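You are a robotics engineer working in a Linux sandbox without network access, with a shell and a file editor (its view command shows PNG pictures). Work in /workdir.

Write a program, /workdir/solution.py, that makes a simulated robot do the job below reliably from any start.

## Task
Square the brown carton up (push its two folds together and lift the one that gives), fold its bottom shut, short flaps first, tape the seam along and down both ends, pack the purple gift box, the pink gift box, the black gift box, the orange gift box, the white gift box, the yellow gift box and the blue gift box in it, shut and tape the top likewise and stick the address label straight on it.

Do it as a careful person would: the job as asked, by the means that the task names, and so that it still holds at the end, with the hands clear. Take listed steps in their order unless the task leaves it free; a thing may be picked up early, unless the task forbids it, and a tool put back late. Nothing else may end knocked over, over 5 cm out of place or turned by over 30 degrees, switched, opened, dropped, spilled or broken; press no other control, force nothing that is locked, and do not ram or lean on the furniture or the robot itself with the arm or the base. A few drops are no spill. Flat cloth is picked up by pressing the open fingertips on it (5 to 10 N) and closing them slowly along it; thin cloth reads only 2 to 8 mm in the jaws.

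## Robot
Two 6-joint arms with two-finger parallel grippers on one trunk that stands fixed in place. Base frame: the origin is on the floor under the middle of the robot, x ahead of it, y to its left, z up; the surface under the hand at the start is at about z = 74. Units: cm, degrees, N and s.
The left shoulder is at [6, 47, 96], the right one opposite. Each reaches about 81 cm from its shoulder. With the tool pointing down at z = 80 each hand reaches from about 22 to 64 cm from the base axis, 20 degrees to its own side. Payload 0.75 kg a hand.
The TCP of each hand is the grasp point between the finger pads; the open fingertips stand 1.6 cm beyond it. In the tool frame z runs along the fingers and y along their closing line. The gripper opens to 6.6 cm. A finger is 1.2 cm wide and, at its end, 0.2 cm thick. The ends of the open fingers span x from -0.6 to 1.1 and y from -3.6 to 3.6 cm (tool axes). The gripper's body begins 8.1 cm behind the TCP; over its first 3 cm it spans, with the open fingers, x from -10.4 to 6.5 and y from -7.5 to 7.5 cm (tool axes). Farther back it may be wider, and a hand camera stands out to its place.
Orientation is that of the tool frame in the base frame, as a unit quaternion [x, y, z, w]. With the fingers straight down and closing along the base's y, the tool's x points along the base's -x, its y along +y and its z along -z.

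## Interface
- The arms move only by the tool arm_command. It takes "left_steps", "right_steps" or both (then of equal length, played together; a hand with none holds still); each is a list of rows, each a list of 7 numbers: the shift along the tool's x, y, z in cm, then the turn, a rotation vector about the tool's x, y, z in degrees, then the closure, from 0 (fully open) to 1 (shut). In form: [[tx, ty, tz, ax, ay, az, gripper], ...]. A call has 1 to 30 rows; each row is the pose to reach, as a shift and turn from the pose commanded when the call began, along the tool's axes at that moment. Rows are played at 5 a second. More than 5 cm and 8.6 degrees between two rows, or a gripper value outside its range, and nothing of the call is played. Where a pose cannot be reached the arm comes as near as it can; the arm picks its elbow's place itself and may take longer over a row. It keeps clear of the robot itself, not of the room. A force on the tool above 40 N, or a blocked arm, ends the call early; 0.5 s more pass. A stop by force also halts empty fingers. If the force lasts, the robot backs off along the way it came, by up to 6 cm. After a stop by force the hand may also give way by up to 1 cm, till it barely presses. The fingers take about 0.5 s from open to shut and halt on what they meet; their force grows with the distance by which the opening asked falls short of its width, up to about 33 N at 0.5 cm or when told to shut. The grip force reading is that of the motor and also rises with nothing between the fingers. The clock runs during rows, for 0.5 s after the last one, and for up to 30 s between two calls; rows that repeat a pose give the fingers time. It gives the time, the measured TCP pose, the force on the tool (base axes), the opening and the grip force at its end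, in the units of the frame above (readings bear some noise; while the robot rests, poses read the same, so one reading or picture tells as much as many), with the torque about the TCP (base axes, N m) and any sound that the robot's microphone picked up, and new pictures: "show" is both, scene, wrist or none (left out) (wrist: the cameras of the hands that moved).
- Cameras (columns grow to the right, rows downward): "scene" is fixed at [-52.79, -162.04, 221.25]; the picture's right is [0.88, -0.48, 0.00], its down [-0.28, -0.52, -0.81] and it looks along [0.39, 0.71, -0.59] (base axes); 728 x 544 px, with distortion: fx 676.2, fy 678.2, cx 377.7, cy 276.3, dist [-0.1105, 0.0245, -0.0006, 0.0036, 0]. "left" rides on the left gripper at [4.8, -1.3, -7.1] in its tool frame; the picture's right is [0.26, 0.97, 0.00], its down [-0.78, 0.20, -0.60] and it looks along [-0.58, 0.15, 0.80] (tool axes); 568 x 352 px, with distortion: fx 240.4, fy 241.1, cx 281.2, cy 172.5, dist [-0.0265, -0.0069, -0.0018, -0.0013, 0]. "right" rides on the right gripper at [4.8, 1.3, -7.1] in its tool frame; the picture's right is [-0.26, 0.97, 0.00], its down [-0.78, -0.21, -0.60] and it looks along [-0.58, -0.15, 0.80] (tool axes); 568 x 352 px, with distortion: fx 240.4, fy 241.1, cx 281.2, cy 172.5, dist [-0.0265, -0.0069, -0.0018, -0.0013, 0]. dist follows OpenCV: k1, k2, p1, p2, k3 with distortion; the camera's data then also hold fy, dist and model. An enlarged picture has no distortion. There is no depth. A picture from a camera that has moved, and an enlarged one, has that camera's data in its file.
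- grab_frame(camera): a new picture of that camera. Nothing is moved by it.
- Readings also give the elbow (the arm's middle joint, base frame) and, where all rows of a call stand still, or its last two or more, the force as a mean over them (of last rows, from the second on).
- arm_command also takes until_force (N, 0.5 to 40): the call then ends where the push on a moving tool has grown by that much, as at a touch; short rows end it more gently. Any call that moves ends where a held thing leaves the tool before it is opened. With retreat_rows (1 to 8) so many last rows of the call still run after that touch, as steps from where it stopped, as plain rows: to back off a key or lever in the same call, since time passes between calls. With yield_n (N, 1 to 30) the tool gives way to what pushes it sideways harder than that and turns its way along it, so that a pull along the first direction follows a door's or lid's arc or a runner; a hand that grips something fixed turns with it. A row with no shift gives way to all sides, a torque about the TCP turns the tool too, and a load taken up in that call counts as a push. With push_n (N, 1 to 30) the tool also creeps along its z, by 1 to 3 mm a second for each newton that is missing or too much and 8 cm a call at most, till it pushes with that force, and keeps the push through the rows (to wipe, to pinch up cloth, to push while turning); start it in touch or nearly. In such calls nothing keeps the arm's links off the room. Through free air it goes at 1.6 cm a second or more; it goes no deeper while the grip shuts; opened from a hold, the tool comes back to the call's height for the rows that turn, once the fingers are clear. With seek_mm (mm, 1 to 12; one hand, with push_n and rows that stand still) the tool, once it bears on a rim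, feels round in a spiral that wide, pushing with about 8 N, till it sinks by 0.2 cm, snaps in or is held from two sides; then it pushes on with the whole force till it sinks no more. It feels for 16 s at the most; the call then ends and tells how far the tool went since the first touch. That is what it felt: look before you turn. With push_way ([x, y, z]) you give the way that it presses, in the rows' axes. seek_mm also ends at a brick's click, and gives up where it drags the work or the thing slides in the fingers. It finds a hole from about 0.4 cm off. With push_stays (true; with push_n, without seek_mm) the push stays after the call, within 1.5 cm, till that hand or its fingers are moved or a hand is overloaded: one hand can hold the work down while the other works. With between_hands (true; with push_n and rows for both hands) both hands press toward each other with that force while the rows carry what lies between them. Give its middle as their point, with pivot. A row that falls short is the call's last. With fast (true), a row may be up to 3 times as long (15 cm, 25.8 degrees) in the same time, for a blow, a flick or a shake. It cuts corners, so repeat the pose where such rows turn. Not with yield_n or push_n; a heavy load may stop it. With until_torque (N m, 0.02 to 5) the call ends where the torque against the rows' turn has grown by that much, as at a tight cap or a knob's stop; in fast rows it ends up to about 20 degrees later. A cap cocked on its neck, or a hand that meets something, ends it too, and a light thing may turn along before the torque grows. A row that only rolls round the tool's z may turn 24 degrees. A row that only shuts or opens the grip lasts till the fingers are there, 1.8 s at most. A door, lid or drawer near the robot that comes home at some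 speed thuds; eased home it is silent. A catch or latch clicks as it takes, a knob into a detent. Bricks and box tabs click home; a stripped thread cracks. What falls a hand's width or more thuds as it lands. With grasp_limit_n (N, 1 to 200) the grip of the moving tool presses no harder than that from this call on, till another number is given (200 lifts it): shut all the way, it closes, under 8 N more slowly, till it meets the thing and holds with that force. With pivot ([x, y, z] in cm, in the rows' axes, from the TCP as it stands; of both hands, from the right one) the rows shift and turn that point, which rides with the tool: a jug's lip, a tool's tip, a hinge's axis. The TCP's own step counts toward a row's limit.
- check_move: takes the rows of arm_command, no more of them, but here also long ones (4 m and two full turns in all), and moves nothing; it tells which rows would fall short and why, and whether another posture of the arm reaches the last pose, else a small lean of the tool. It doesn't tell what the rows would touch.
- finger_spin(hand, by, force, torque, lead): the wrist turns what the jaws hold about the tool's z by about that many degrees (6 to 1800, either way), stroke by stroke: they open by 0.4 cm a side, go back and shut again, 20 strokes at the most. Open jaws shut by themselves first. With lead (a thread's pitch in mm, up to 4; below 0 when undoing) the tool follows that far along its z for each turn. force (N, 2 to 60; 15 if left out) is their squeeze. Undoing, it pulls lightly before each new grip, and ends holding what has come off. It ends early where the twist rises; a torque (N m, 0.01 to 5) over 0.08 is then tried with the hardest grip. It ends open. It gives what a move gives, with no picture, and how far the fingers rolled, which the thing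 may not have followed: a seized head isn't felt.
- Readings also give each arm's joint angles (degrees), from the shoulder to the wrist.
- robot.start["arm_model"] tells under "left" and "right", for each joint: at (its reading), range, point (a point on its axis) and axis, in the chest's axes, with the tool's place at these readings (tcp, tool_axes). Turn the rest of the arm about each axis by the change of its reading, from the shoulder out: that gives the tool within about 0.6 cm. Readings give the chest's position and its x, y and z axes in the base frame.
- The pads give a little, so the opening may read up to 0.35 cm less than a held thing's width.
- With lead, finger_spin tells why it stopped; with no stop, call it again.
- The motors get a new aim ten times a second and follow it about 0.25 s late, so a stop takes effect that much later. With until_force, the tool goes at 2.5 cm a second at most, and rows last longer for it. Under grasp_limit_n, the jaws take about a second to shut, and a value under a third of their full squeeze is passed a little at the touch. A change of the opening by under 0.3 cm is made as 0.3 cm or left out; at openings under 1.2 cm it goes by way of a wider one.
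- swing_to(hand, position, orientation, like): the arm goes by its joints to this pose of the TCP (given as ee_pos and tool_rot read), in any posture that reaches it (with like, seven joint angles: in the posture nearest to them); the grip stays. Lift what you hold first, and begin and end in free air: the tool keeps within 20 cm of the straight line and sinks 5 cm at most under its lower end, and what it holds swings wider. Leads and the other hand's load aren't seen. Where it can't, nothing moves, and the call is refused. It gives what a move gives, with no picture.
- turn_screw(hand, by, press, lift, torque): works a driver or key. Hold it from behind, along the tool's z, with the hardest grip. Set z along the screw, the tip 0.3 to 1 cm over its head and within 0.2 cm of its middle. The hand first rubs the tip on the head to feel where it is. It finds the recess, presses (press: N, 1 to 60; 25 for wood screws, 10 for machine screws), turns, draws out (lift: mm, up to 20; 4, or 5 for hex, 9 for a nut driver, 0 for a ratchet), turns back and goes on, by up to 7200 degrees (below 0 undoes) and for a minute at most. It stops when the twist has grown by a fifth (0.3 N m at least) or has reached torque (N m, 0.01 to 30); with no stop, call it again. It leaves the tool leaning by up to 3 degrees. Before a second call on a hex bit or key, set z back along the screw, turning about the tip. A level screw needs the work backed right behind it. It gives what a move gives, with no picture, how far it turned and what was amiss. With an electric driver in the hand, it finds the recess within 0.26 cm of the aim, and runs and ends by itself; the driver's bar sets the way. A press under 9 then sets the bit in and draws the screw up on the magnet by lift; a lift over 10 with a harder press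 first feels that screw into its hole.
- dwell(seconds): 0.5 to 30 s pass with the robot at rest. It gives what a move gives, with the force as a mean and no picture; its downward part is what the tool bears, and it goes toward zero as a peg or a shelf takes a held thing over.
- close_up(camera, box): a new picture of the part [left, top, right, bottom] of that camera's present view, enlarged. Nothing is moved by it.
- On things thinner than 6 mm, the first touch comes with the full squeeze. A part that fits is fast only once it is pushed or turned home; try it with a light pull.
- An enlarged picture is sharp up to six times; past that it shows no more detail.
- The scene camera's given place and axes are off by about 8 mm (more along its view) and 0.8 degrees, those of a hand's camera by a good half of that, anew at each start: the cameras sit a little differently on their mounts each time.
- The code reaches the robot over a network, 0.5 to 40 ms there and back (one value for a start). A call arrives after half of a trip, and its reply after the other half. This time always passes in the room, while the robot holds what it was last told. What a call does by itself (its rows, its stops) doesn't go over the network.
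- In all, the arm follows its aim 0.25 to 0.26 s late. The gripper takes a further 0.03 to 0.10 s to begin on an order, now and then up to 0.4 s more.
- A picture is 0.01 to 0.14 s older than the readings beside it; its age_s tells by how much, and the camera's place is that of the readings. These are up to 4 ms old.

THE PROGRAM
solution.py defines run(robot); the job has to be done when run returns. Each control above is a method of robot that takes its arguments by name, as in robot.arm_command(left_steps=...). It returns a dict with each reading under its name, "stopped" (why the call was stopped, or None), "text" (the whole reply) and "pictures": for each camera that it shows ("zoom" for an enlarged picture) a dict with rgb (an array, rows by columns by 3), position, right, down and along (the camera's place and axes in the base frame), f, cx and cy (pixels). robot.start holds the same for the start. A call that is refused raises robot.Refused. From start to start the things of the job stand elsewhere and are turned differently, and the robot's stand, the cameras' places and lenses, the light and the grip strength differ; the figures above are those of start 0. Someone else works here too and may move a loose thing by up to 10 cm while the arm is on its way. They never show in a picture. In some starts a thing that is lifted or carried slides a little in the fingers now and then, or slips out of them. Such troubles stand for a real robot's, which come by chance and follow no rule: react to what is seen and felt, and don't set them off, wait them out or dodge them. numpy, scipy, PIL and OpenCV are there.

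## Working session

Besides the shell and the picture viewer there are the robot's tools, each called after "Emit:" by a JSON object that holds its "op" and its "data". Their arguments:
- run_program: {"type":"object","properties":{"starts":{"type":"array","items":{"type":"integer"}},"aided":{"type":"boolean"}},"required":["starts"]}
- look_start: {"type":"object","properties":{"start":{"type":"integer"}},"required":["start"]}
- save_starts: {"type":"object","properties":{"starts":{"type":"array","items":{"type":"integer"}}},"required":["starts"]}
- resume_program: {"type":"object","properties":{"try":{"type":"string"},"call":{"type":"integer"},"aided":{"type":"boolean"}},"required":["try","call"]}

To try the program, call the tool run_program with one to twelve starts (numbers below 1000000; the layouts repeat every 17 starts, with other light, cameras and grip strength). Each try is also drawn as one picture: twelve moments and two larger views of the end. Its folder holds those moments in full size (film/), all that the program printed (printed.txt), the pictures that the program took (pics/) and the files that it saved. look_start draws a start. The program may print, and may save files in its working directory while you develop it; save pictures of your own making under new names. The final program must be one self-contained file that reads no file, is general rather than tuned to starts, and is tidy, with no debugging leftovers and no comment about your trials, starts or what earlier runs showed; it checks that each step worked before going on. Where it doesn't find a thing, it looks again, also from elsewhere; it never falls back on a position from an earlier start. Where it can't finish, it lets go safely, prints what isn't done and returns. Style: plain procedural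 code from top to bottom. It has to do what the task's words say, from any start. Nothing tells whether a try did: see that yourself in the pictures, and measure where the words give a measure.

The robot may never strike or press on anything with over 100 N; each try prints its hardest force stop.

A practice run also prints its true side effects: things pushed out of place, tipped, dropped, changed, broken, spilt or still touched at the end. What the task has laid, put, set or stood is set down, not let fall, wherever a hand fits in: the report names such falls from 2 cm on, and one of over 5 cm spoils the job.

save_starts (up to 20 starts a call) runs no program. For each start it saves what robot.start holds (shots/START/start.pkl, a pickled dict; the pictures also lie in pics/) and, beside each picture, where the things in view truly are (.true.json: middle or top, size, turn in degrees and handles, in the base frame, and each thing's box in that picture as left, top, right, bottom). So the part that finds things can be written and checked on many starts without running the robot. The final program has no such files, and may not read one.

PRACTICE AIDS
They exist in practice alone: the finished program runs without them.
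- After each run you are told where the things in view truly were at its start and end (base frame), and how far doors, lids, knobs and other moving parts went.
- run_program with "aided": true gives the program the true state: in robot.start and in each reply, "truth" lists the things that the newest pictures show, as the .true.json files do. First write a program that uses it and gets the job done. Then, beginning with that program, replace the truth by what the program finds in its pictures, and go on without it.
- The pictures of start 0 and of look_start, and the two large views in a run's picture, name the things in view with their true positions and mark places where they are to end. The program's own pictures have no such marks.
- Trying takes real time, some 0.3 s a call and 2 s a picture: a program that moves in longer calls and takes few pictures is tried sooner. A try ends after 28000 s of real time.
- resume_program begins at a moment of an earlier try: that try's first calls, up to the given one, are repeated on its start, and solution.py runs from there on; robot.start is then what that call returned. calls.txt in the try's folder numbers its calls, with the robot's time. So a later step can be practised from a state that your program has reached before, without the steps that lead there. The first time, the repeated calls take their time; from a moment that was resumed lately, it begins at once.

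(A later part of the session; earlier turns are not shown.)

Emit:
{"op": "run_program", "data": {"starts": [410,411,412,413,414,415,416,417,418,419]}}

```text
start 410: the program ran to its end; ended at 991 s after 662 calls; force stops 0; side effects: none; picture: runs/152_start410/film.png
truly, at the start (base frame, cm): purple gift box middle [31.8, 29.1, 75.9], turned -179.0 degrees; brown carton inside top [30.6, 10.3, 82.8], turned -87.0 degrees; pink gift box middle [31.4, 37.2, 75.9], turned -99.0 degrees; black gift box middle [55.4, 19.5, 75.9], turned -118.0 degrees; orange gift box middle [27.0, 49.0, 75.9], turned -161.0 degrees; white gift box middle [31.1, -44.7, 75.9], turned 70.0 degrees; yellow gift box middle [57.7, -18.4, 75.9], turned -91.0 degrees; blue gift box middle [53.0, -41.2, 75.9], turned -175.0 degrees; address label middle [44.8, 34.6, 81.5], turned -102.0 degrees; label feeder middle [47.4, 34.0, 77.7], turned -102.0 degrees; brown carton back wall middle [35.8, -6.5, 75.2], turned to 178.0 degrees (shut 90.0, open 0.0); brown carton right wall middle [36.0, -10.0, 74.5], turned to 2.0 degrees (shut 90.0, open 0.0); brown carton back bottom flap middle [26.5, -6.9, 75.2], turned to 0.0 degrees (shut 90.0, open 0.0); brown carton right bottom flap middle [27.0, -10.4, 74.5], turned to -0.0 degrees (shut 90.0, open 0.0); brown carton back top flap middle [45.2, -6.0, 75.2], turned to 0.0 degrees (shut 90.0, open 0.0); brown carton right top flap middle [45.0, -9.6, 74.5], turned to -0.0 degrees (shut 90.0, open 0.0)
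truly, at the end (base frame, cm): brown carton middle [42.7, 3.3, 79.2], turned -47.0 degrees; address label middle [39.4, 0.0, 84.5], turned -137.0 degrees; label feeder middle [47.4, 34.0, 77.7], turned -102.0 degrees; brown carton left top flap middle [31.4, 3.1, 83.9], turned to 89.9 degrees (shut 90.0, open 0.0); brown carton front top flap middle [39.6, 0.4, 84.3], turned to 90.2 degrees (shut 90.0, open 0.0); brown carton back wall middle [30.4, -9.0, 79.2], turned to 92.3 degrees (shut 90.0, open 0.0); brown carton back top flap middle [33.6, -6.0, 84.3], turned to 90.2 degrees (shut 90.0, open 0.0); brown carton right top flap middle [41.9, -8.8, 83.1], turned to 101.5 degrees (shut 90.0, open 0.0); red tape gun middle [47.3, -29.6, 76.9], turned 1.0 degrees; red spring middle [31.7, -57.0, 75.0], turned -90.0 degrees; brown carton right wall middle [44.8, -11.8, 79.2], turned to 87.7 degrees (shut 90.0, open 0.0); tall bronze bearing middle [41.2, -57.0, 75.3], turned -90.0 degrees; brown carton back bottom flap middle [33.6, -6.0, 74.2], turned to 90.0 degrees (shut 90.0, open 0.0); red spring middle [31.7, -62.2, 75.0], turned -20.0 degrees; low brass bearing middle [41.2, -63.0, 74.8], turned -87.0 degrees; red spring middle [31.7, -67.4, 75.0], turned 50.0 degrees
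truly, parts that move: brown carton back wall turns from 90 (shut) to 0 (open) degrees: 178 at the start, 45 to 178 on the way, 92.3 at the end; brown carton right wall turns from 90 (shut) to 0 (open) degrees: 2 at the start, 2 to 135 on the way, 87.7 at the end; brown carton back bottom flap turns from 90 (shut) to 0 (open) degrees: 0 at the start, -4 to 90.6 on the way, 90 at the end; brown carton right bottom flap turns from 90 (shut) to 0 (open) degrees: -0 at the start, -0 to 163.1 on the way, 89.7 at the end; brown carton back top flap turns from 90 (shut) to 0 (open) degrees: 0 at the start, -78.5 to 90.6 on the way, 90.2 at the end; brown carton right top flap turns from 90 (shut) to 0 (open) degrees: -0 at the start, -0 to 167 on the way, 101.5 at the end; brown carton left top flap turns from 90 (shut) to 0 (open) degrees: 0 at the start, 0 to 100.1 on the way, 89.9 at the end; brown carton left wall turns from 90 (shut) to 0 (open) degrees: 2 at the start, 2 to 135 on the way, 87.7 at the end

start 411: the program ran to its end; ended at 927 s after 631 calls; force stops 0; side effects: none; picture: runs/152_start411/film.png
truly, at the start (base frame, cm): purple gift box middle [29.1, 28.2, 75.9], turned 43.0 degrees; brown carton inside top [40.2, 7.5, 82.8], turned -90.0 degrees; pink gift box middle [43.8, 35.4, 75.9], turned 57.0 degrees; black gift box middle [47.3, 26.9, 75.9], turned 132.0 degrees; orange gift box middle [38.2, 45.4, 75.9], turned -161.0 degrees; white gift box middle [40.8, -47.3, 75.9], turned -148.0 degrees; yellow gift box middle [50.3, -52.8, 75.9], turned 74.0 degrees; blue gift box middle [66.9, -32.2, 75.9], turned 7.0 degrees; address label middle [56.2, 31.0, 81.5], turned -90.0 degrees; brown carton left bottom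 flap middle [35.7, 11.0, 74.9], turned to 0.0 degrees (shut 90.0, open 0.0); brown carton left wall middle [44.7, 11.0, 74.9], turned to 2.0 degrees (shut 90.0, open 0.0); brown carton front bottom flap middle [35.3, 7.5, 74.2], turned to 0.0 degrees (shut 90.0, open 0.0); brown carton back bottom flap middle [35.3, -9.5, 75.2], turned to 0.0 degrees (shut 90.0, open 0.0); brown carton right bottom flap middle [35.7, -13.0, 74.5], turned to -0.0 degrees (shut 90.0, open 0.0); brown carton left top flap middle [53.7, 11.0, 74.9], turned to 0.0 degrees (shut 90.0, open 0.0); label feeder middle [58.8, 31.0, 77.7], turned -90.0 degrees
truly, at the end (base frame, cm): brown carton middle [44.5, 4.8, 79.2], turned -47.0 degrees; address label middle [41.4, 1.1, 84.5], turned -136.0 degrees; brown carton left top flap middle [33.1, 4.5, 83.9], turned to 89.9 degrees (shut 90.0, open 0.0); brown carton left wall middle [30.1, 7.5, 79.2], turned to 87.7 degrees (shut 90.0, open 0.0); brown carton front top flap middle [41.4, 1.8, 84.3], turned to 90.1 degrees (shut 90.0, open 0.0); label feeder middle [58.8, 31.0, 77.7], turned -90.0 degrees; red tape gun middle [47.1, -32.3, 76.9], turned 3.0 degrees; red spring middle [36.7, -62.0, 75.0], turned -90.0 degrees; brown carton back top flap middle [35.5, -4.6, 84.3], turned to 90.1 degrees (shut 90.0, open 0.0); tall bronze bearing middle [46.2, -62.0, 75.3], turned -90.0 degrees; red spring middle [36.7, -67.2, 75.0], turned -20.0 degrees; brown carton right top flap middle [43.8, -7.3, 83.0], turned to 102.9 degrees (shut 90.0, open 0.0); low brass bearing middle [46.2, -68.0, 74.8], turned -87.0 degrees; red spring middle [36.7, -72.4, 75.0], turned 50.0 degrees; brown carton back wall middle [32.3, -7.6, 79.2], turned to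 92.3 degrees (shut 90.0, open 0.0); brown carton back bottom flap middle [35.5, -4.6, 74.2], turned to 90.0 degrees (shut 90.0, open 0.0)
truly, parts that move: brown carton left bottom flap turns from 90 (shut) to 0 (open) degrees: 0 at the start, 0 to 162.6 on the way, 89.7 at the end; brown carton left wall turns from 90 (shut) to 0 (open) degrees: 2 at the start, 2 to 135 on the way, 87.7 at the end; brown carton front bottom flap turns from 90 (shut) to 0 (open) degrees: 0 at the start, -1.5 to 90.6 on the way, 90 at the end; brown carton back bottom flap turns from 90 (shut) to 0 (open) degrees: 0 at the start, -3.9 to 90.6 on the way, 90 at the end; brown carton right bottom flap turns from 90 (shut) to 0 (open) degrees: -0 at the start, -0 to 163.4 on the way, 89.7 at the end; brown carton left top flap turns from 90 (shut) to 0 (open) degrees: 0 at the start, 0 to 100.1 on the way, 89.9 at the end; brown carton back wall turns from 90 (shut) to 0 (open) degrees: 178 at the start, 45 to 178 on the way, 92.3 at the end; brown carton right wall turns from 90 (shut) to 0 (open) degrees: 2 at the start, 2 to 135 on the way, 87.7 at the end

start 412: the program ran to its end; ended at 1294 s after 905 calls; force stops 1, the hardest at 40 N; side effects: none; picture: runs/152_start412/film.png
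truly, at the start (base frame, cm): purple gift box middle [34.4, 19.1, 75.9], turned -100.0 degrees; brown carton inside top [45.2, 2.5, 82.8], turned -90.0 degrees; pink gift box middle [53.7, 35.1, 75.9], turned -176.0 degrees; black gift box middle [50.8, 21.8, 75.9], turned -122.0 degrees; orange gift box middle [42.2, 23.1, 75.9], turned -117.0 degrees; white gift box middle [42.0, -54.1, 75.9], turned 75.0 degrees; yellow gift box middle [56.1, -57.3, 75.9], turned -148.0 degrees; blue gift box middle [68.8, -55.2, 75.9], turned 67.0 degrees; address label middle [61.2, 26.0, 81.5], turned -90.0 degrees; brown carton back bottom flap middle [40.3, -14.5, 75.2], turned to 0.0 degrees (shut 90.0, open 0.0); brown carton right bottom flap middle [40.7, -18.0, 74.5], turned to -0.0 degrees (shut 90.0, open 0.0); brown carton back wall middle [49.7, -14.5, 75.2], turned to 178.0 degrees (shut 90.0, open 0.0); brown carton left bottom flap middle [40.7, 6.0, 74.9], turned to 0.0 degrees (shut 90.0, open 0.0); brown carton right wall middle [49.7, -18.0, 74.5], turned to 2.0 degrees (shut 90.0, open 0.0); brown carton front bottom flap middle [40.3, 2.5, 74.2], turned to 0.0 degrees (shut 90.0, open 0.0); brown carton left wall middle [49.7, 6.0, 74.9], turned to 2.0 degrees (shut 90.0, open 0.0)
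truly, at the end (base frame, cm): brown carton middle [44.3, 0.8, 79.2], turned -48.0 degrees; address label middle [61.2, 26.0, 81.5], turned -90.0 degrees
truly, parts that move: brown carton back bottom flap turns from 90 (shut) to 0 (open) degrees: 0 at the start, -4.5 to 90.6 on the way, 90.1 at the end; brown carton right bottom flap turns from 90 (shut) to 0 (open) degrees: -0 at the start, -0 to 163.1 on the way, 89.7 at the end; brown carton back wall turns from 90 (shut) to 0 (open) degrees: 178 at the start, 45 to 178 on the way, 92.3 at the end; brown carton left bottom flap turns from 90 (shut) to 0 (open) degrees: 0 at the start, -0.3 to 162.7 on the way, 89.7 at the end; brown carton right wall turns from 90 (shut) to 0 (open) degrees: 2 at the start, 2 to 135 on the way, 87.8 at the end; brown carton front bottom flap turns from 90 (shut) to 0 (open) degrees: 0 at the start, -1.5 to 90.6 on the way, 90 at the end; brown carton left wall turns from 90 (shut) to 0 (open) degrees: 2 at the start, 2 to 135 on the way, 87.8 at the end; brown carton back top flap turns from 90 (shut) to 0 (open) degrees: 0 at the start, -79.7 to 90.6 on the way, 90 at the end
Stopped: the tape gun is out of reach. Not done: tape its top; stick the label on.

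start 413: the program ran to its end; ended at 936 s after 613 calls; force stops 0; side effects: none; picture: runs/152_start413/film.png
truly, at the start (base frame, cm): purple gift box middle [26.6, 20.2, 75.9], turned -87.0 degrees; brown carton inside top [35.2, 2.5, 82.8], turned -90.0 degrees; pink gift box middle [24.4, 28.7, 75.9], turned 148.0 degrees; black gift box middle [58.2, 0.0, 75.9], turned -158.0 degrees; orange gift box middle [38.0, 39.8, 75.9], turned -177.0 degrees; white gift box middle [43.0, -51.0, 75.9], turned -14.0 degrees; yellow gift box middle [32.4, -56.6, 75.9], turned 162.0 degrees; blue gift box middle [55.4, -55.3, 75.9], turned 118.0 degrees; address label middle [51.2, 26.0, 81.5], turned -90.0 degrees; red tape gun middle [40.6, -37.6, 76.9], turned 2.0 degrees; brown carton right top flap middle [48.7, -18.0, 74.5], turned to -0.0 degrees (shut 90.0, open 0.0); brown carton back wall middle [39.7, -14.5, 75.2], turned to 178.0 degrees (shut 90.0, open 0.0); brown carton back top flap middle [49.1, -14.5, 75.2], turned to 0.0 degrees (shut 90.0, open 0.0); brown carton back bottom flap middle [30.3, -14.5, 75.2], turned to 0.0 degrees (shut 90.0, open 0.0); brown carton left bottom flap middle [30.7, 6.0, 74.9], turned to 0.0 degrees (shut 90.0, open 0.0); brown carton left wall middle [39.7, 6.0, 74.9], turned to 2.0 degrees (shut 90.0, open 0.0)
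truly, at the end (base frame, cm): brown carton middle [43.0, 3.3, 79.2], turned -47.0 degrees; address label middle [39.6, -0.2, 84.5], turned -136.0 degrees; brown carton left top flap middle [31.6, 2.9, 83.9], turned to 90.0 degrees (shut 90.0, open 0.0); label feeder middle [53.8, 26.0, 77.7], turned -90.0 degrees; brown carton left wall middle [28.5, 6.0, 79.2], turned to 87.7 degrees (shut 90.0, open 0.0); red tape gun middle [41.9, -37.4, 76.9], turned 3.0 degrees; brown carton front top flap middle [39.8, 0.3, 84.3], turned to 90.2 degrees (shut 90.0, open 0.0); brown carton back wall middle [30.8, -9.1, 79.2], turned to 92.3 degrees (shut 90.0, open 0.0); brown carton back top flap middle [33.9, -6.1, 84.3], turned to 90.2 degrees (shut 90.0, open 0.0); brown carton right top flap middle [42.2, -8.8, 83.0], turned to 102.5 degrees (shut 90.0, open 0.0); brown carton right wall middle [45.2, -11.8, 79.2], turned to 87.7 degrees (shut 90.0, open 0.0); red spring middle [31.7, -67.0, 75.0], turned -90.0 degrees
truly, parts that move: brown carton right top flap turns from 90 (shut) to 0 (open) degrees: -0 at the start, -0 to 168.4 on the way, 102.5 at the end; brown carton back wall turns from 90 (shut) to 0 (open) degrees: 178 at the start, 45 to 178 on the way, 92.3 at the end; brown carton back top flap turns from 90 (shut) to 0 (open) degrees: 0 at the start, -80.9 to 90.6 on the way, 90.2 at the end; brown carton back bottom flap turns from 90 (shut) to 0 (open) degrees: 0 at the start, -4.8 to 90.6 on the way, 90.1 at the end; brown carton left bottom flap turns from 90 (shut) to 0 (open) degrees: 0 at the start, 0 to 162.3 on the way, 89.7 at the end; brown carton left wall turns from 90 (shut) to 0 (open) degrees: 2 at the start, 2 to 135 on the way, 87.7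 at the end; brown carton front top flap turns from 90 (shut) to 0 (open) degrees: 0 at the start, -79.6 to 90.3 on the way, 90.2 at the end; brown carton left top flap turns from 90 (shut) to 0 (open) degrees: 0 at the start, 0 to 100 on the way, 90 at the end

start 414: the program ran to its end; ended at 1007 s after 659 calls; force stops 0; side effects: none; picture: runs/152_start414/film.png
truly, at the start (base frame, cm): purple gift box middle [32.7, 23.0, 75.9], turned -93.0 degrees; brown carton inside top [40.2, 2.5, 82.8], turned -90.0 degrees; pink gift box middle [33.0, 36.4, 75.9], turned -125.0 degrees; black gift box middle [45.3, 20.3, 75.9], turned -109.0 degrees; orange gift box middle [41.0, 36.2, 75.9], turned 102.0 degrees; white gift box middle [66.3, -52.6, 75.9], turned 94.0 degrees; yellow gift box middle [50.9, -59.0, 75.9], turned -167.0 degrees; blue gift box middle [47.9, -50.2, 75.9], turned 120.0 degrees; address label middle [56.2, 26.0, 81.5], turned -90.0 degrees; brown carton left bottom flap middle [35.7, 6.0, 74.9], turned to 0.0 degrees (shut 90.0, open 0.0); brown carton back bottom flap middle [35.3, -14.5, 75.2], turned to 0.0 degrees (shut 90.0, open 0.0); brown carton right bottom flap middle [35.7, -18.0, 74.5], turned to -0.0 degrees (shut 90.0, open 0.0); brown carton front bottom flap middle [35.3, 2.5, 74.2], turned to 0.0 degrees (shut 90.0, open 0.0); brown carton left wall middle [44.7, 6.0, 74.9], turned to 2.0 degrees (shut 90.0, open 0.0); brown carton back wall middle [44.7, -14.5, 75.2], turned to 178.0 degrees (shut 90.0, open 0.0); brown carton right wall middle [44.7, -18.0, 74.5], turned to 2.0 degrees (shut 90.0, open 0.0)
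truly, at the end (base frame, cm): brown carton middle [44.4, 4.5, 79.2], turned -47.0 degrees; address label middle [41.1, 1.3, 84.5], turned -137.0 degrees; brown carton left top flap middle [33.0, 4.3, 83.9], turned to 89.9 degrees (shut 90.0, open 0.0); brown carton left wall middle [30.0, 7.3, 79.2], turned to 87.7 degrees (shut 90.0, open 0.0); brown carton front top flap middle [41.2, 1.6, 84.3], turned to 90.2 degrees (shut 90.0, open 0.0); label feeder middle [58.8, 26.0, 77.7], turned -90.0 degrees; brown carton back top flap middle [35.3, -4.8, 84.3], turned to 90.2 degrees (shut 90.0, open 0.0); brown carton right top flap middle [43.6, -7.6, 82.9], turned to 103.2 degrees (shut 90.0, open 0.0); brown carton back wall middle [32.1, -7.8, 79.2], turned to 92.3 degrees (shut 90.0, open 0.0); brown carton back bottom flap middle [35.3, -4.8, 74.2], turned to 90.0 degrees (shut 90.0, open 0.0); red tape gun middle [46.7, -37.3, 76.9], turned 3.0 degrees; brown carton right wall middle [46.6, -10.5, 79.2], turned to 87.7 degrees (shut 90.0, open 0.0)
truly, parts that move: brown carton left bottom flap turns from 90 (shut) to 0 (open) degrees: 0 at the start, 0 to 162.2 on the way, 89.7 at the end; brown carton back bottom flap turns from 90 (shut) to 0 (open) degrees: 0 at the start, -4.6 to 90.6 on the way, 90 at the end; brown carton right bottom flap turns from 90 (shut) to 0 (open) degrees: -0 at the start, -0 to 163 on the way, 89.7 at the end; brown carton front bottom flap turns from 90 (shut) to 0 (open) degrees: 0 at the start, -0.6 to 90.6 on the way, 90 at the end; brown carton left wall turns from 90 (shut) to 0 (open) degrees: 2 at the start, 2 to 135 on the way, 87.7 at the end; brown carton back wall turns from 90 (shut) to 0 (open) degrees: 178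 at the start, 45 to 178 on the way, 92.3 at the end; brown carton right wall turns from 90 (shut) to 0 (open) degrees: 2 at the start, 2 to 135 on the way, 87.7 at the end; brown carton back top flap turns from 90 (shut) to 0 (open) degrees: 0 at the start, -79.6 to 90.6 on the way, 90.2 at the end

start 415: the program ran to its end; ended at 960 s after 644 calls; force stops 0; side effects: none; picture: runs/152_start415/film.png
truly, at the start (base frame, cm): purple gift box middle [26.1, 29.6, 75.9], turned -142.0 degrees; brown carton inside top [30.6, 5.5, 82.8], turned -91.0 degrees; pink gift box middle [28.9, 42.7, 75.9], turned 164.0 degrees; black gift box middle [42.0, 24.6, 75.9], turned 43.0 degrees; orange gift box middle [38.4, 36.3, 75.9], turned 101.0 degrees; white gift box middle [46.4, -51.6, 75.9], turned 138.0 degrees; yellow gift box middle [57.4, -51.5, 75.9], turned 12.0 degrees; blue gift box middle [37.9, -51.8, 75.9], turned 98.0 degrees; address label middle [57.4, 27.1, 81.5], turned -67.0 degrees; brown carton back wall middle [34.8, -11.5, 75.2], turned to 178.0 degrees (shut 90.0, open 0.0); brown carton back bottom flap middle [25.4, -11.4, 75.2], turned to 0.0 degrees (shut 90.0, open 0.0); brown carton back top flap middle [44.2, -11.7, 75.2], turned to 0.0 degrees (shut 90.0, open 0.0); brown carton left wall middle [35.2, 9.0, 74.9], turned to 2.0 degrees (shut 90.0, open 0.0); brown carton left top flap middle [44.2, 8.8, 74.9], turned to 0.0 degrees (shut 90.0, open 0.0); brown carton left bottom flap middle [26.2, 9.1, 74.9], turned to 0.0 degrees (shut 90.0, open 0.0); brown carton front top flap middle [44.5, 5.3, 74.2], turned to 0.0 degrees (shut 90.0, open 0.0)
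truly, at the end (base frame, cm): brown carton middle [43.7, 2.0, 79.2], turned -52.0 degrees; address label middle [39.9, -1.4, 84.5], turned -142.0 degrees; brown carton left top flap middle [32.3, 2.6, 83.9], turned to 89.9 degrees (shut 90.0, open 0.0); brown carton left wall middle [29.5, 5.9, 79.2], turned to 87.7 degrees (shut 90.0, open 0.0); brown carton front top flap middle [40.3, -0.7, 84.3], turned to 90.1 degrees (shut 90.0, open 0.0); brown carton back top flap middle [33.9, -6.6, 84.3], turned to 90.1 degrees (shut 90.0, open 0.0); brown carton back wall middle [30.5, -9.3, 79.2], turned to 92.3 degrees (shut 90.0, open 0.0); label feeder middle [59.8, 28.1, 77.7], turned -67.0 degrees; red tape gun middle [46.9, -32.2, 76.9], turned 30.0 degrees; brown carton right top flap middle [41.9, -10.0, 83.0], turned to 102.7 degrees (shut 90.0, open 0.0); brown carton right wall middle [44.7, -13.2, 79.2], turned to 87.7 degrees (shut 90.0, open 0.0); red spring middle [31.7, -62.0, 75.0], turned -90.0 degrees; tall bronze bearing middle [41.2, -62.0, 75.3], turned -90.0 degrees; red spring middle [31.7, -67.2, 75.0], turned -20.0 degrees
truly, parts that move: brown carton back wall turns from 90 (shut) to 0 (open) degrees: 178 at the start, 45 to 178 on the way, 92.3 at the end; brown carton back bottom flap turns from 90 (shut) to 0 (open) degrees: 0 at the start, -4.1 to 90.6 on the way, 90 at the end; brown carton back top flap turns from 90 (shut) to 0 (open) degrees: 0 at the start, -81.1 to 90.6 on the way, 90.1 at the end; brown carton left wall turns from 90 (shut) to 0 (open) degrees: 2 at the start, 2 to 135 on the way, 87.7 at the end; brown carton left top flap turns from 90 (shut) to 0 (open) degrees: 0 at the start, 0 to 100.1 on the way, 89.9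 at the end; brown carton left bottom flap turns from 90 (shut) to 0 (open) degrees: 0 at the start, 0 to 162.6 on the way, 89.7 at the end; brown carton front top flap turns from 90 (shut) to 0 (open) degrees: 0 at the start, -79.3 to 90.3 on the way, 90.1 at the end; brown carton front bottom flap turns from 90 (shut) to 0 (open) degrees: 0 at the start, -1.5 to 90.6 on the way, 90 at the end

start 416: the program ran to its end; ended at 969 s after 629 calls; force stops 0; side effects: none; picture: runs/152_start416/film.png
truly, at the start (base frame, cm): brown carton middle [39.2, 2.4, 74.2], turned -80.0 degrees; purple gift box middle [31.1, 24.6, 75.9], turned 59.0 degrees; brown carton inside top [34.8, 1.6, 82.8], turned -80.0 degrees; pink gift box middle [30.6, 40.3, 75.9], turned 74.0 degrees; black gift box middle [39.9, 22.8, 75.9], turned 163.0 degrees; orange gift box middle [41.1, 42.5, 75.9], turned 170.0 degrees; white gift box middle [44.6, -48.5, 75.9], turned -71.0 degrees; yellow gift box middle [40.5, -56.2, 75.9], turned 9.0 degrees; blue gift box middle [73.1, -49.1, 75.9], turned -163.0 degrees; address label middle [65.3, 25.1, 81.5], turned -71.0 degrees; brown carton left wall middle [38.7, 5.8, 74.9], turned to 2.0 degrees (shut 90.0, open 0.0); brown carton left top flap middle [47.5, 7.3, 74.9], turned to 0.0 degrees (shut 90.0, open 0.0); brown carton back bottom flap middle [32.8, -15.9, 75.2], turned to 0.0 degrees (shut 90.0, open 0.0); brown carton left bottom flap middle [29.8, 4.3, 74.9], turned to 0.0 degrees (shut 90.0, open 0.0); brown carton front bottom flap middle [30.0, 0.8, 74.2], turned to 0.0 degrees (shut 90.0, open 0.0); brown carton right bottom flap middle [33.8, -19.3, 74.5], turned to -0.0 degrees (shut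 90.0, open 0.0)
truly, at the end (base frame, cm): brown carton middle [44.8, 3.6, 79.2], turned -49.0 degrees; address label middle [41.4, -0.4, 84.5], turned -139.0 degrees; brown carton left wall middle [30.4, 6.7, 79.2], turned to 87.7 degrees (shut 90.0, open 0.0); brown carton front top flap middle [41.6, 0.7, 84.3], turned to 90.0 degrees (shut 90.0, open 0.0); red tape gun middle [47.1, -33.9, 76.9], turned 9.0 degrees; brown carton back wall middle [32.2, -8.4, 79.2], turned to 92.3 degrees (shut 90.0, open 0.0); brown carton back top flap middle [35.5, -5.6, 84.3], turned to 90.1 degrees (shut 90.0, open 0.0); brown carton right top flap middle [43.7, -8.5, 83.0], turned to 102.1 degrees (shut 90.0, open 0.0); brown carton right wall middle [46.6, -11.6, 79.2], turned to 87.7 degrees (shut 90.0, open 0.0); label feeder middle [67.7, 25.9, 77.7], turned -72.0 degrees; brown carton back bottom flap middle [35.5, -5.6, 74.2], turned to 90.0 degrees (shut 90.0, open 0.0); red spring middle [36.7, -67.0, 75.0], turned -90.0 degrees
truly, parts that move: brown carton left wall turns from 90 (shut) to 0 (open) degrees: 2 at the start, 2 to 135 on the way, 87.7 at the end; brown carton left top flap turns from 90 (shut) to 0 (open) degrees: 0 at the start, 0 to 100 on the way, 89.9 at the end; brown carton back bottom flap turns from 90 (shut) to 0 (open) degrees: 0 at the start, -4.9 to 90.6 on the way, 90 at the end; brown carton left bottom flap turns from 90 (shut) to 0 (open) degrees: 0 at the start, 0 to 162.6 on the way, 89.7 at the end; brown carton front bottom flap turns from 90 (shut) to 0 (open) degrees: 0 at the start, -1.5 to 90.6 on the way, 90 at the end; brown carton right bottom flap turns from 90 (shut) to 0 (open) degrees: -0 at the start, -0 to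 163.6 on the way, 89.7 at the end; brown carton back wall turns from 90 (shut) to 0 (open) degrees: 178 at the start, 45 to 178 on the way, 92.3 at the end; brown carton front top flap turns from 90 (shut) to 0 (open) degrees: 0 at the start, -79.3 to 90.3 on the way, 90 at the end

start 417: the program ran to its end; ended at 952 s after 645 calls; force stops 0; side effects: none; picture: runs/152_start417/film.png
truly, at the start (base frame, cm): brown carton middle [31.7, 3.4, 74.2], turned -70.0 degrees; purple gift box middle [29.1, 25.8, 75.9], turned -6.0 degrees; brown carton inside top [27.5, 1.9, 82.8], turned -70.0 degrees; pink gift box middle [25.9, 41.0, 75.9], turned -132.0 degrees; black gift box middle [37.9, 23.2, 75.9], turned -122.0 degrees; orange gift box middle [35.4, 36.3, 75.9], turned 116.0 degrees; white gift box middle [36.6, -48.9, 75.9], turned -130.0 degrees; yellow gift box middle [48.9, -55.7, 75.9], turned 14.0 degrees; blue gift box middle [27.3, -50.7, 75.9], turned 168.0 degrees; address label middle [49.3, 25.2, 81.5], turned -53.0 degrees; brown carton back wall middle [37.5, -12.6, 75.2], turned to 178.0 degrees (shut 90.0, open 0.0); brown carton back bottom flap middle [28.7, -15.8, 75.2], turned to 0.0 degrees (shut 90.0, open 0.0); brown carton back top flap middle [46.3, -9.4, 75.2], turned to 0.0 degrees (shut 90.0, open 0.0); brown carton front bottom flap middle [22.9, 0.2, 74.2], turned to 0.0 degrees (shut 90.0, open 0.0); brown carton left top flap middle [38.9, 9.8, 74.9], turned to 0.0 degrees (shut 90.0, open 0.0); label feeder middle [51.3, 26.8, 77.7], turned -53.0 degrees
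truly, at the end (base frame, cm): brown carton middle [44.9, 4.6, 79.2], turned -48.0 degrees; address label middle [40.9, 0.5, 84.5], turned -147.0 degrees; label feeder middle [51.3, 26.8, 77.7], turned -53.0 degrees; brown carton left top flap middle [33.5, 4.5, 83.9], turned to 89.9 degrees (shut 90.0, open 0.0); brown carton left wall middle [30.5, 7.6, 79.2], turned to 87.8 degrees (shut 90.0, open 0.0); brown carton front top flap middle [41.6, 1.7, 84.3], turned to 90.1 degrees (shut 90.0, open 0.0); red tape gun middle [43.1, -34.6, 76.9], turned 9.0 degrees; brown carton back wall middle [32.3, -7.5, 79.2], turned to 92.2 degrees (shut 90.0, open 0.0); brown carton back top flap middle [35.6, -4.6, 84.3], turned to 90.1 degrees (shut 90.0, open 0.0); brown carton left bottom flap middle [33.5, 4.5, 74.5], turned to 89.7 degrees (shut 90.0, open 0.0); brown carton right top flap middle [43.8, -7.5, 83.0], turned to 102.2 degrees (shut 90.0, open 0.0); brown carton right wall middle [46.7, -10.5, 79.2], turned to 87.8 degrees (shut 90.0, open 0.0); red spring middle [31.7, -67.0, 75.0], turned -90.0 degrees; tall bronze bearing middle [41.2, -67.0, 75.3], turned -90.0 degrees
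truly, parts that move: brown carton back wall turns from 90 (shut) to 0 (open) degrees: 178 at the start, 45 to 178 on the way, 92.2 at the end; brown carton back bottom flap turns from 90 (shut) to 0 (open) degrees: 0 at the start, -4.9 to 90.6 on the way, 90 at the end; brown carton back top flap turns from 90 (shut) to 0 (open) degrees: 0 at the start, -79.7 to 90.6 on the way, 90.1 at the end; brown carton front bottom flap turns from 90 (shut) to 0 (open) degrees: 0 at the start, -1.1 to 90.6 on the way, 90 at the end; brown carton left top flap turns from 90 (shut) to 0 (open) degrees: 0 at the start, 0 to 100.2 on the way, 89.9 at the end; brown carton left wall turns from 90 (shut) to 0 (open) degrees: 2 at the start, 2 to 135 on the way, 87.8 at the end; brown carton left bottom flap turns from 90 (shut) to 0 (open) degrees: 0 at the start, 0 to 162.6 on the way, 89.7 at the end; brown carton front top flap turns from 90 (shut) to 0 (open) degrees: 0 at the start, -79.2 to 90.3 on the way, 90.1 at the end

start 418: the program ran to its end; ended at 1017 s after 669 calls; force stops 0; side effects: none; picture: runs/152_start418/film.png
truly, at the start (base frame, cm): brown carton middle [37.5, 1.4, 74.2], turned -74.0 degrees; purple gift box middle [40.8, 28.7, 75.9], turned 134.0 degrees; brown carton inside top [33.2, 0.2, 82.8], turned -74.0 degrees; pink gift box middle [32.0, 34.3, 75.9], turned -99.0 degrees; black gift box middle [33.2, 18.8, 75.9], turned -52.0 degrees; orange gift box middle [61.1, 5.8, 75.9], turned 130.0 degrees; white gift box middle [69.2, -52.4, 75.9], turned -145.0 degrees; yellow gift box middle [52.1, -52.7, 75.9], turned -158.0 degrees; blue gift box middle [73.2, -38.5, 75.9], turned 94.0 degrees; address label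 middle [59.4, 27.7, 81.5], turned -77.0 degrees; brown carton left top flap middle [45.1, 7.3, 74.9], turned to 0.0 degrees (shut 90.0, open 0.0); brown carton left wall middle [36.5, 4.8, 74.9], turned to 2.0 degrees (shut 90.0, open 0.0); brown carton front top flap middle [46.5, 4.1, 74.2], turned to 0.0 degrees (shut 90.0, open 0.0); brown carton back bottom flap middle [33.2, -17.5, 75.2], turned to 0.0 degrees (shut 90.0, open 0.0); brown carton left bottom flap middle [27.9, 2.3, 74.9], turned to 0.0 degrees (shut 90.0, open 0.0); brown carton right bottom flap middle [34.6, -20.8, 74.5], turned to -0.0 degrees (shut 90.0, open 0.0)
truly, at the end (base frame, cm): brown carton middle [45.1, 3.8, 79.2], turned -48.0 degrees; address label middle [41.8, 0.6, 84.5], turned -138.0 degrees; brown carton left top flap middle [33.8, 3.6, 83.9], turned to 89.9 degrees (shut 90.0, open 0.0); brown carton front top flap middle [41.9, 0.9, 84.3], turned to 90.0 degrees (shut 90.0, open 0.0); red tape gun middle [44.8, -34.0, 76.9], turned -5.0 degrees; brown carton back wall middle [32.7, -8.4, 79.2], turned to 92.3 degrees (shut 90.0, open 0.0); brown carton back top flap middle [35.9, -5.5, 84.3], turned to 90.1 degrees (shut 90.0, open 0.0); label feeder middle [61.9, 28.2, 77.7], turned -77.0 degrees; brown carton right top flap middle [44.2, -8.3, 83.1], turned to 101.5 degrees (shut 90.0, open 0.0); brown carton right wall middle [47.1, -11.3, 79.2], turned to 87.7 degrees (shut 90.0, open 0.0); brown carton back bottom flap middle [35.9, -5.5, 74.2], turned to 90.0 degrees (shut 90.0, open 0.0); red spring middle [36.7, -67.0, 75.0], turned -90.0 degrees
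truly, parts that move: brown carton left top flap turns from 90 (shut) to 0 (open) degrees: 0 at the start, 0 to 100.1 on the way, 89.9 at the end; brown carton left wall turns from 90 (shut) to 0 (open) degrees: 2 at the start, 2 to 135 on the way, 87.7 at the end; brown carton front top flap turns from 90 (shut) to 0 (open) degrees: 0 at the start, -79.6 to 90.3 on the way, 90 at the end; brown carton back bottom flap turns from 90 (shut) to 0 (open) degrees: 0 at the start, -4.6 to 90.6 on the way, 90 at the end; brown carton left bottom flap turns from 90 (shut) to 0 (open) degrees: 0 at the start, 0 to 162.3 on the way, 89.7 at the end; brown carton right bottom flap turns from 90 (shut) to 0 (open) degrees: -0 at the start, -0 to 162.9 on the way, 89.7 at the end; brown carton back wall turns from 90 (shut) to 0 (open) degrees: 178 at the start, 45 to 178 on the way, 92.3 at the end; brown carton front bottom flap turns from 90 (shut) to 0 (open) degrees: 0 at the start, -1.5 to 90.6 on the way, 90 at the end

start 419: the program ran to its end; ended at 1023 s after 710 calls; force stops 0; side effects: none; picture: runs/152_start419/film.png
truly, at the start (base frame, cm): purple gift box middle [38.9, 48.1, 75.9], turned -180.0 degrees; brown carton inside top [30.8, 10.0, 82.8], turned -68.0 degrees; pink gift box middle [26.5, 36.0, 75.9], turned -167.0 degrees; black gift box middle [54.3, 16.5, 75.9], turned 94.0 degrees; orange gift box middle [37.5, 36.9, 75.9], turned -27.0 degrees; white gift box middle [36.2, -45.2, 75.9], turned -84.0 degrees; yellow gift box middle [72.6, -36.1, 75.9], turned 73.0 degrees; blue gift box middle [65.0, -26.1, 75.9], turned -179.0 degrees; address label middle [50.6, 34.7, 81.5], turned -83.0 degrees; brown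 carton back bottom flap middle [32.5, -7.6, 75.2], turned to 0.0 degrees (shut 90.0, open 0.0); brown carton back wall middle [41.2, -4.2, 75.2], turned to 178.0 degrees (shut 90.0, open 0.0); brown carton right bottom flap middle [34.1, -10.8, 74.5], turned to -0.0 degrees (shut 90.0, open 0.0); brown carton left top flap middle [42.1, 18.2, 74.9], turned to 0.0 degrees (shut 90.0, open 0.0); label feeder middle [53.2, 35.0, 77.7], turned -83.0 degrees; brown carton front top flap middle [43.7, 15.0, 74.2], turned to 0.0 degrees (shut 90.0, open 0.0); brown carton back top flap middle [50.0, -0.8, 75.2], turned to 0.0 degrees (shut 90.0, open 0.0)
truly, at the end (base frame, cm): brown carton middle [45.3, 5.1, 79.2], turned -46.0 degrees; address label middle [42.1, 1.3, 84.5], turned -136.0 degrees; brown carton left top flap middle [33.9, 4.7, 83.9], turned to 89.9 degrees (shut 90.0, open 0.0); brown carton left wall middle [30.8, 7.7, 79.2], turned to 87.7 degrees (shut 90.0, open 0.0); red tape gun middle [40.2, -31.5, 76.9], turned 8.0 degrees; brown carton front top flap middle [42.2, 2.1, 84.3], turned to 90.2 degrees (shut 90.0, open 0.0); label feeder middle [53.2, 35.0, 77.7], turned -83.0 degrees; brown carton back wall middle [33.2, -7.3, 79.2], turned to 92.3 degrees (shut 90.0, open 0.0); brown carton back top flap middle [36.3, -4.4, 84.3], turned to 90.1 degrees (shut 90.0, open 0.0); red spring middle [31.7, -57.0, 75.0], turned -90.0 degrees; brown carton right top flap middle [44.6, -7.0, 83.1], turned to 101.2 degrees (shut 90.0, open 0.0); brown carton right wall middle [47.7, -9.9, 79.2], turned to 87.7 degrees (shut 90.0, open 0.0); tall bronze bearing middle [41.2, -57.0, 75.3], turned -90.0 degrees; red spring middle [31.7, -62.2, 75.0], turned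 -20.0 degrees; brown carton back bottom flap middle [36.3, -4.4, 74.2], turned to 90.0 degrees (shut 90.0, open 0.0); low brass bearing middle [41.2, -63.0, 74.8], turned -87.0 degrees
truly, parts that move: brown carton back bottom flap turns from 90 (shut) to 0 (open) degrees: 0 at the start, -4.5 to 90.5 on the way, 90 at the end; brown carton back wall turns from 90 (shut) to 0 (open) degrees: 178 at the start, 45 to 178 on the way, 92.3 at the end; brown carton right bottom flap turns from 90 (shut) to 0 (open) degrees: -0 at the start, -0 to 163.6 on the way, 89.7 at the end; brown carton left top flap turns from 90 (shut) to 0 (open) degrees: 0 at the start, 0 to 100.1 on the way, 89.9 at the end; brown carton front top flap turns from 90 (shut) to 0 (open) degrees: 0 at the start, -79.6 to 90.3 on the way, 90.2 at the end; brown carton back top flap turns from 90 (shut) to 0 (open) degrees: 0 at the start, -82.1 to 90.6 on the way, 90.1 at the end; brown carton front bottom flap turns from 90 (shut) to 0 (open) degrees: 0 at the start, 0 to 90.5 on the way, 90 at the end; brown carton left bottom flap turns from 90 (shut) to 0 (open) degrees: 0 at the start, 0 to 163 on the way, 89.7 at the end
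```

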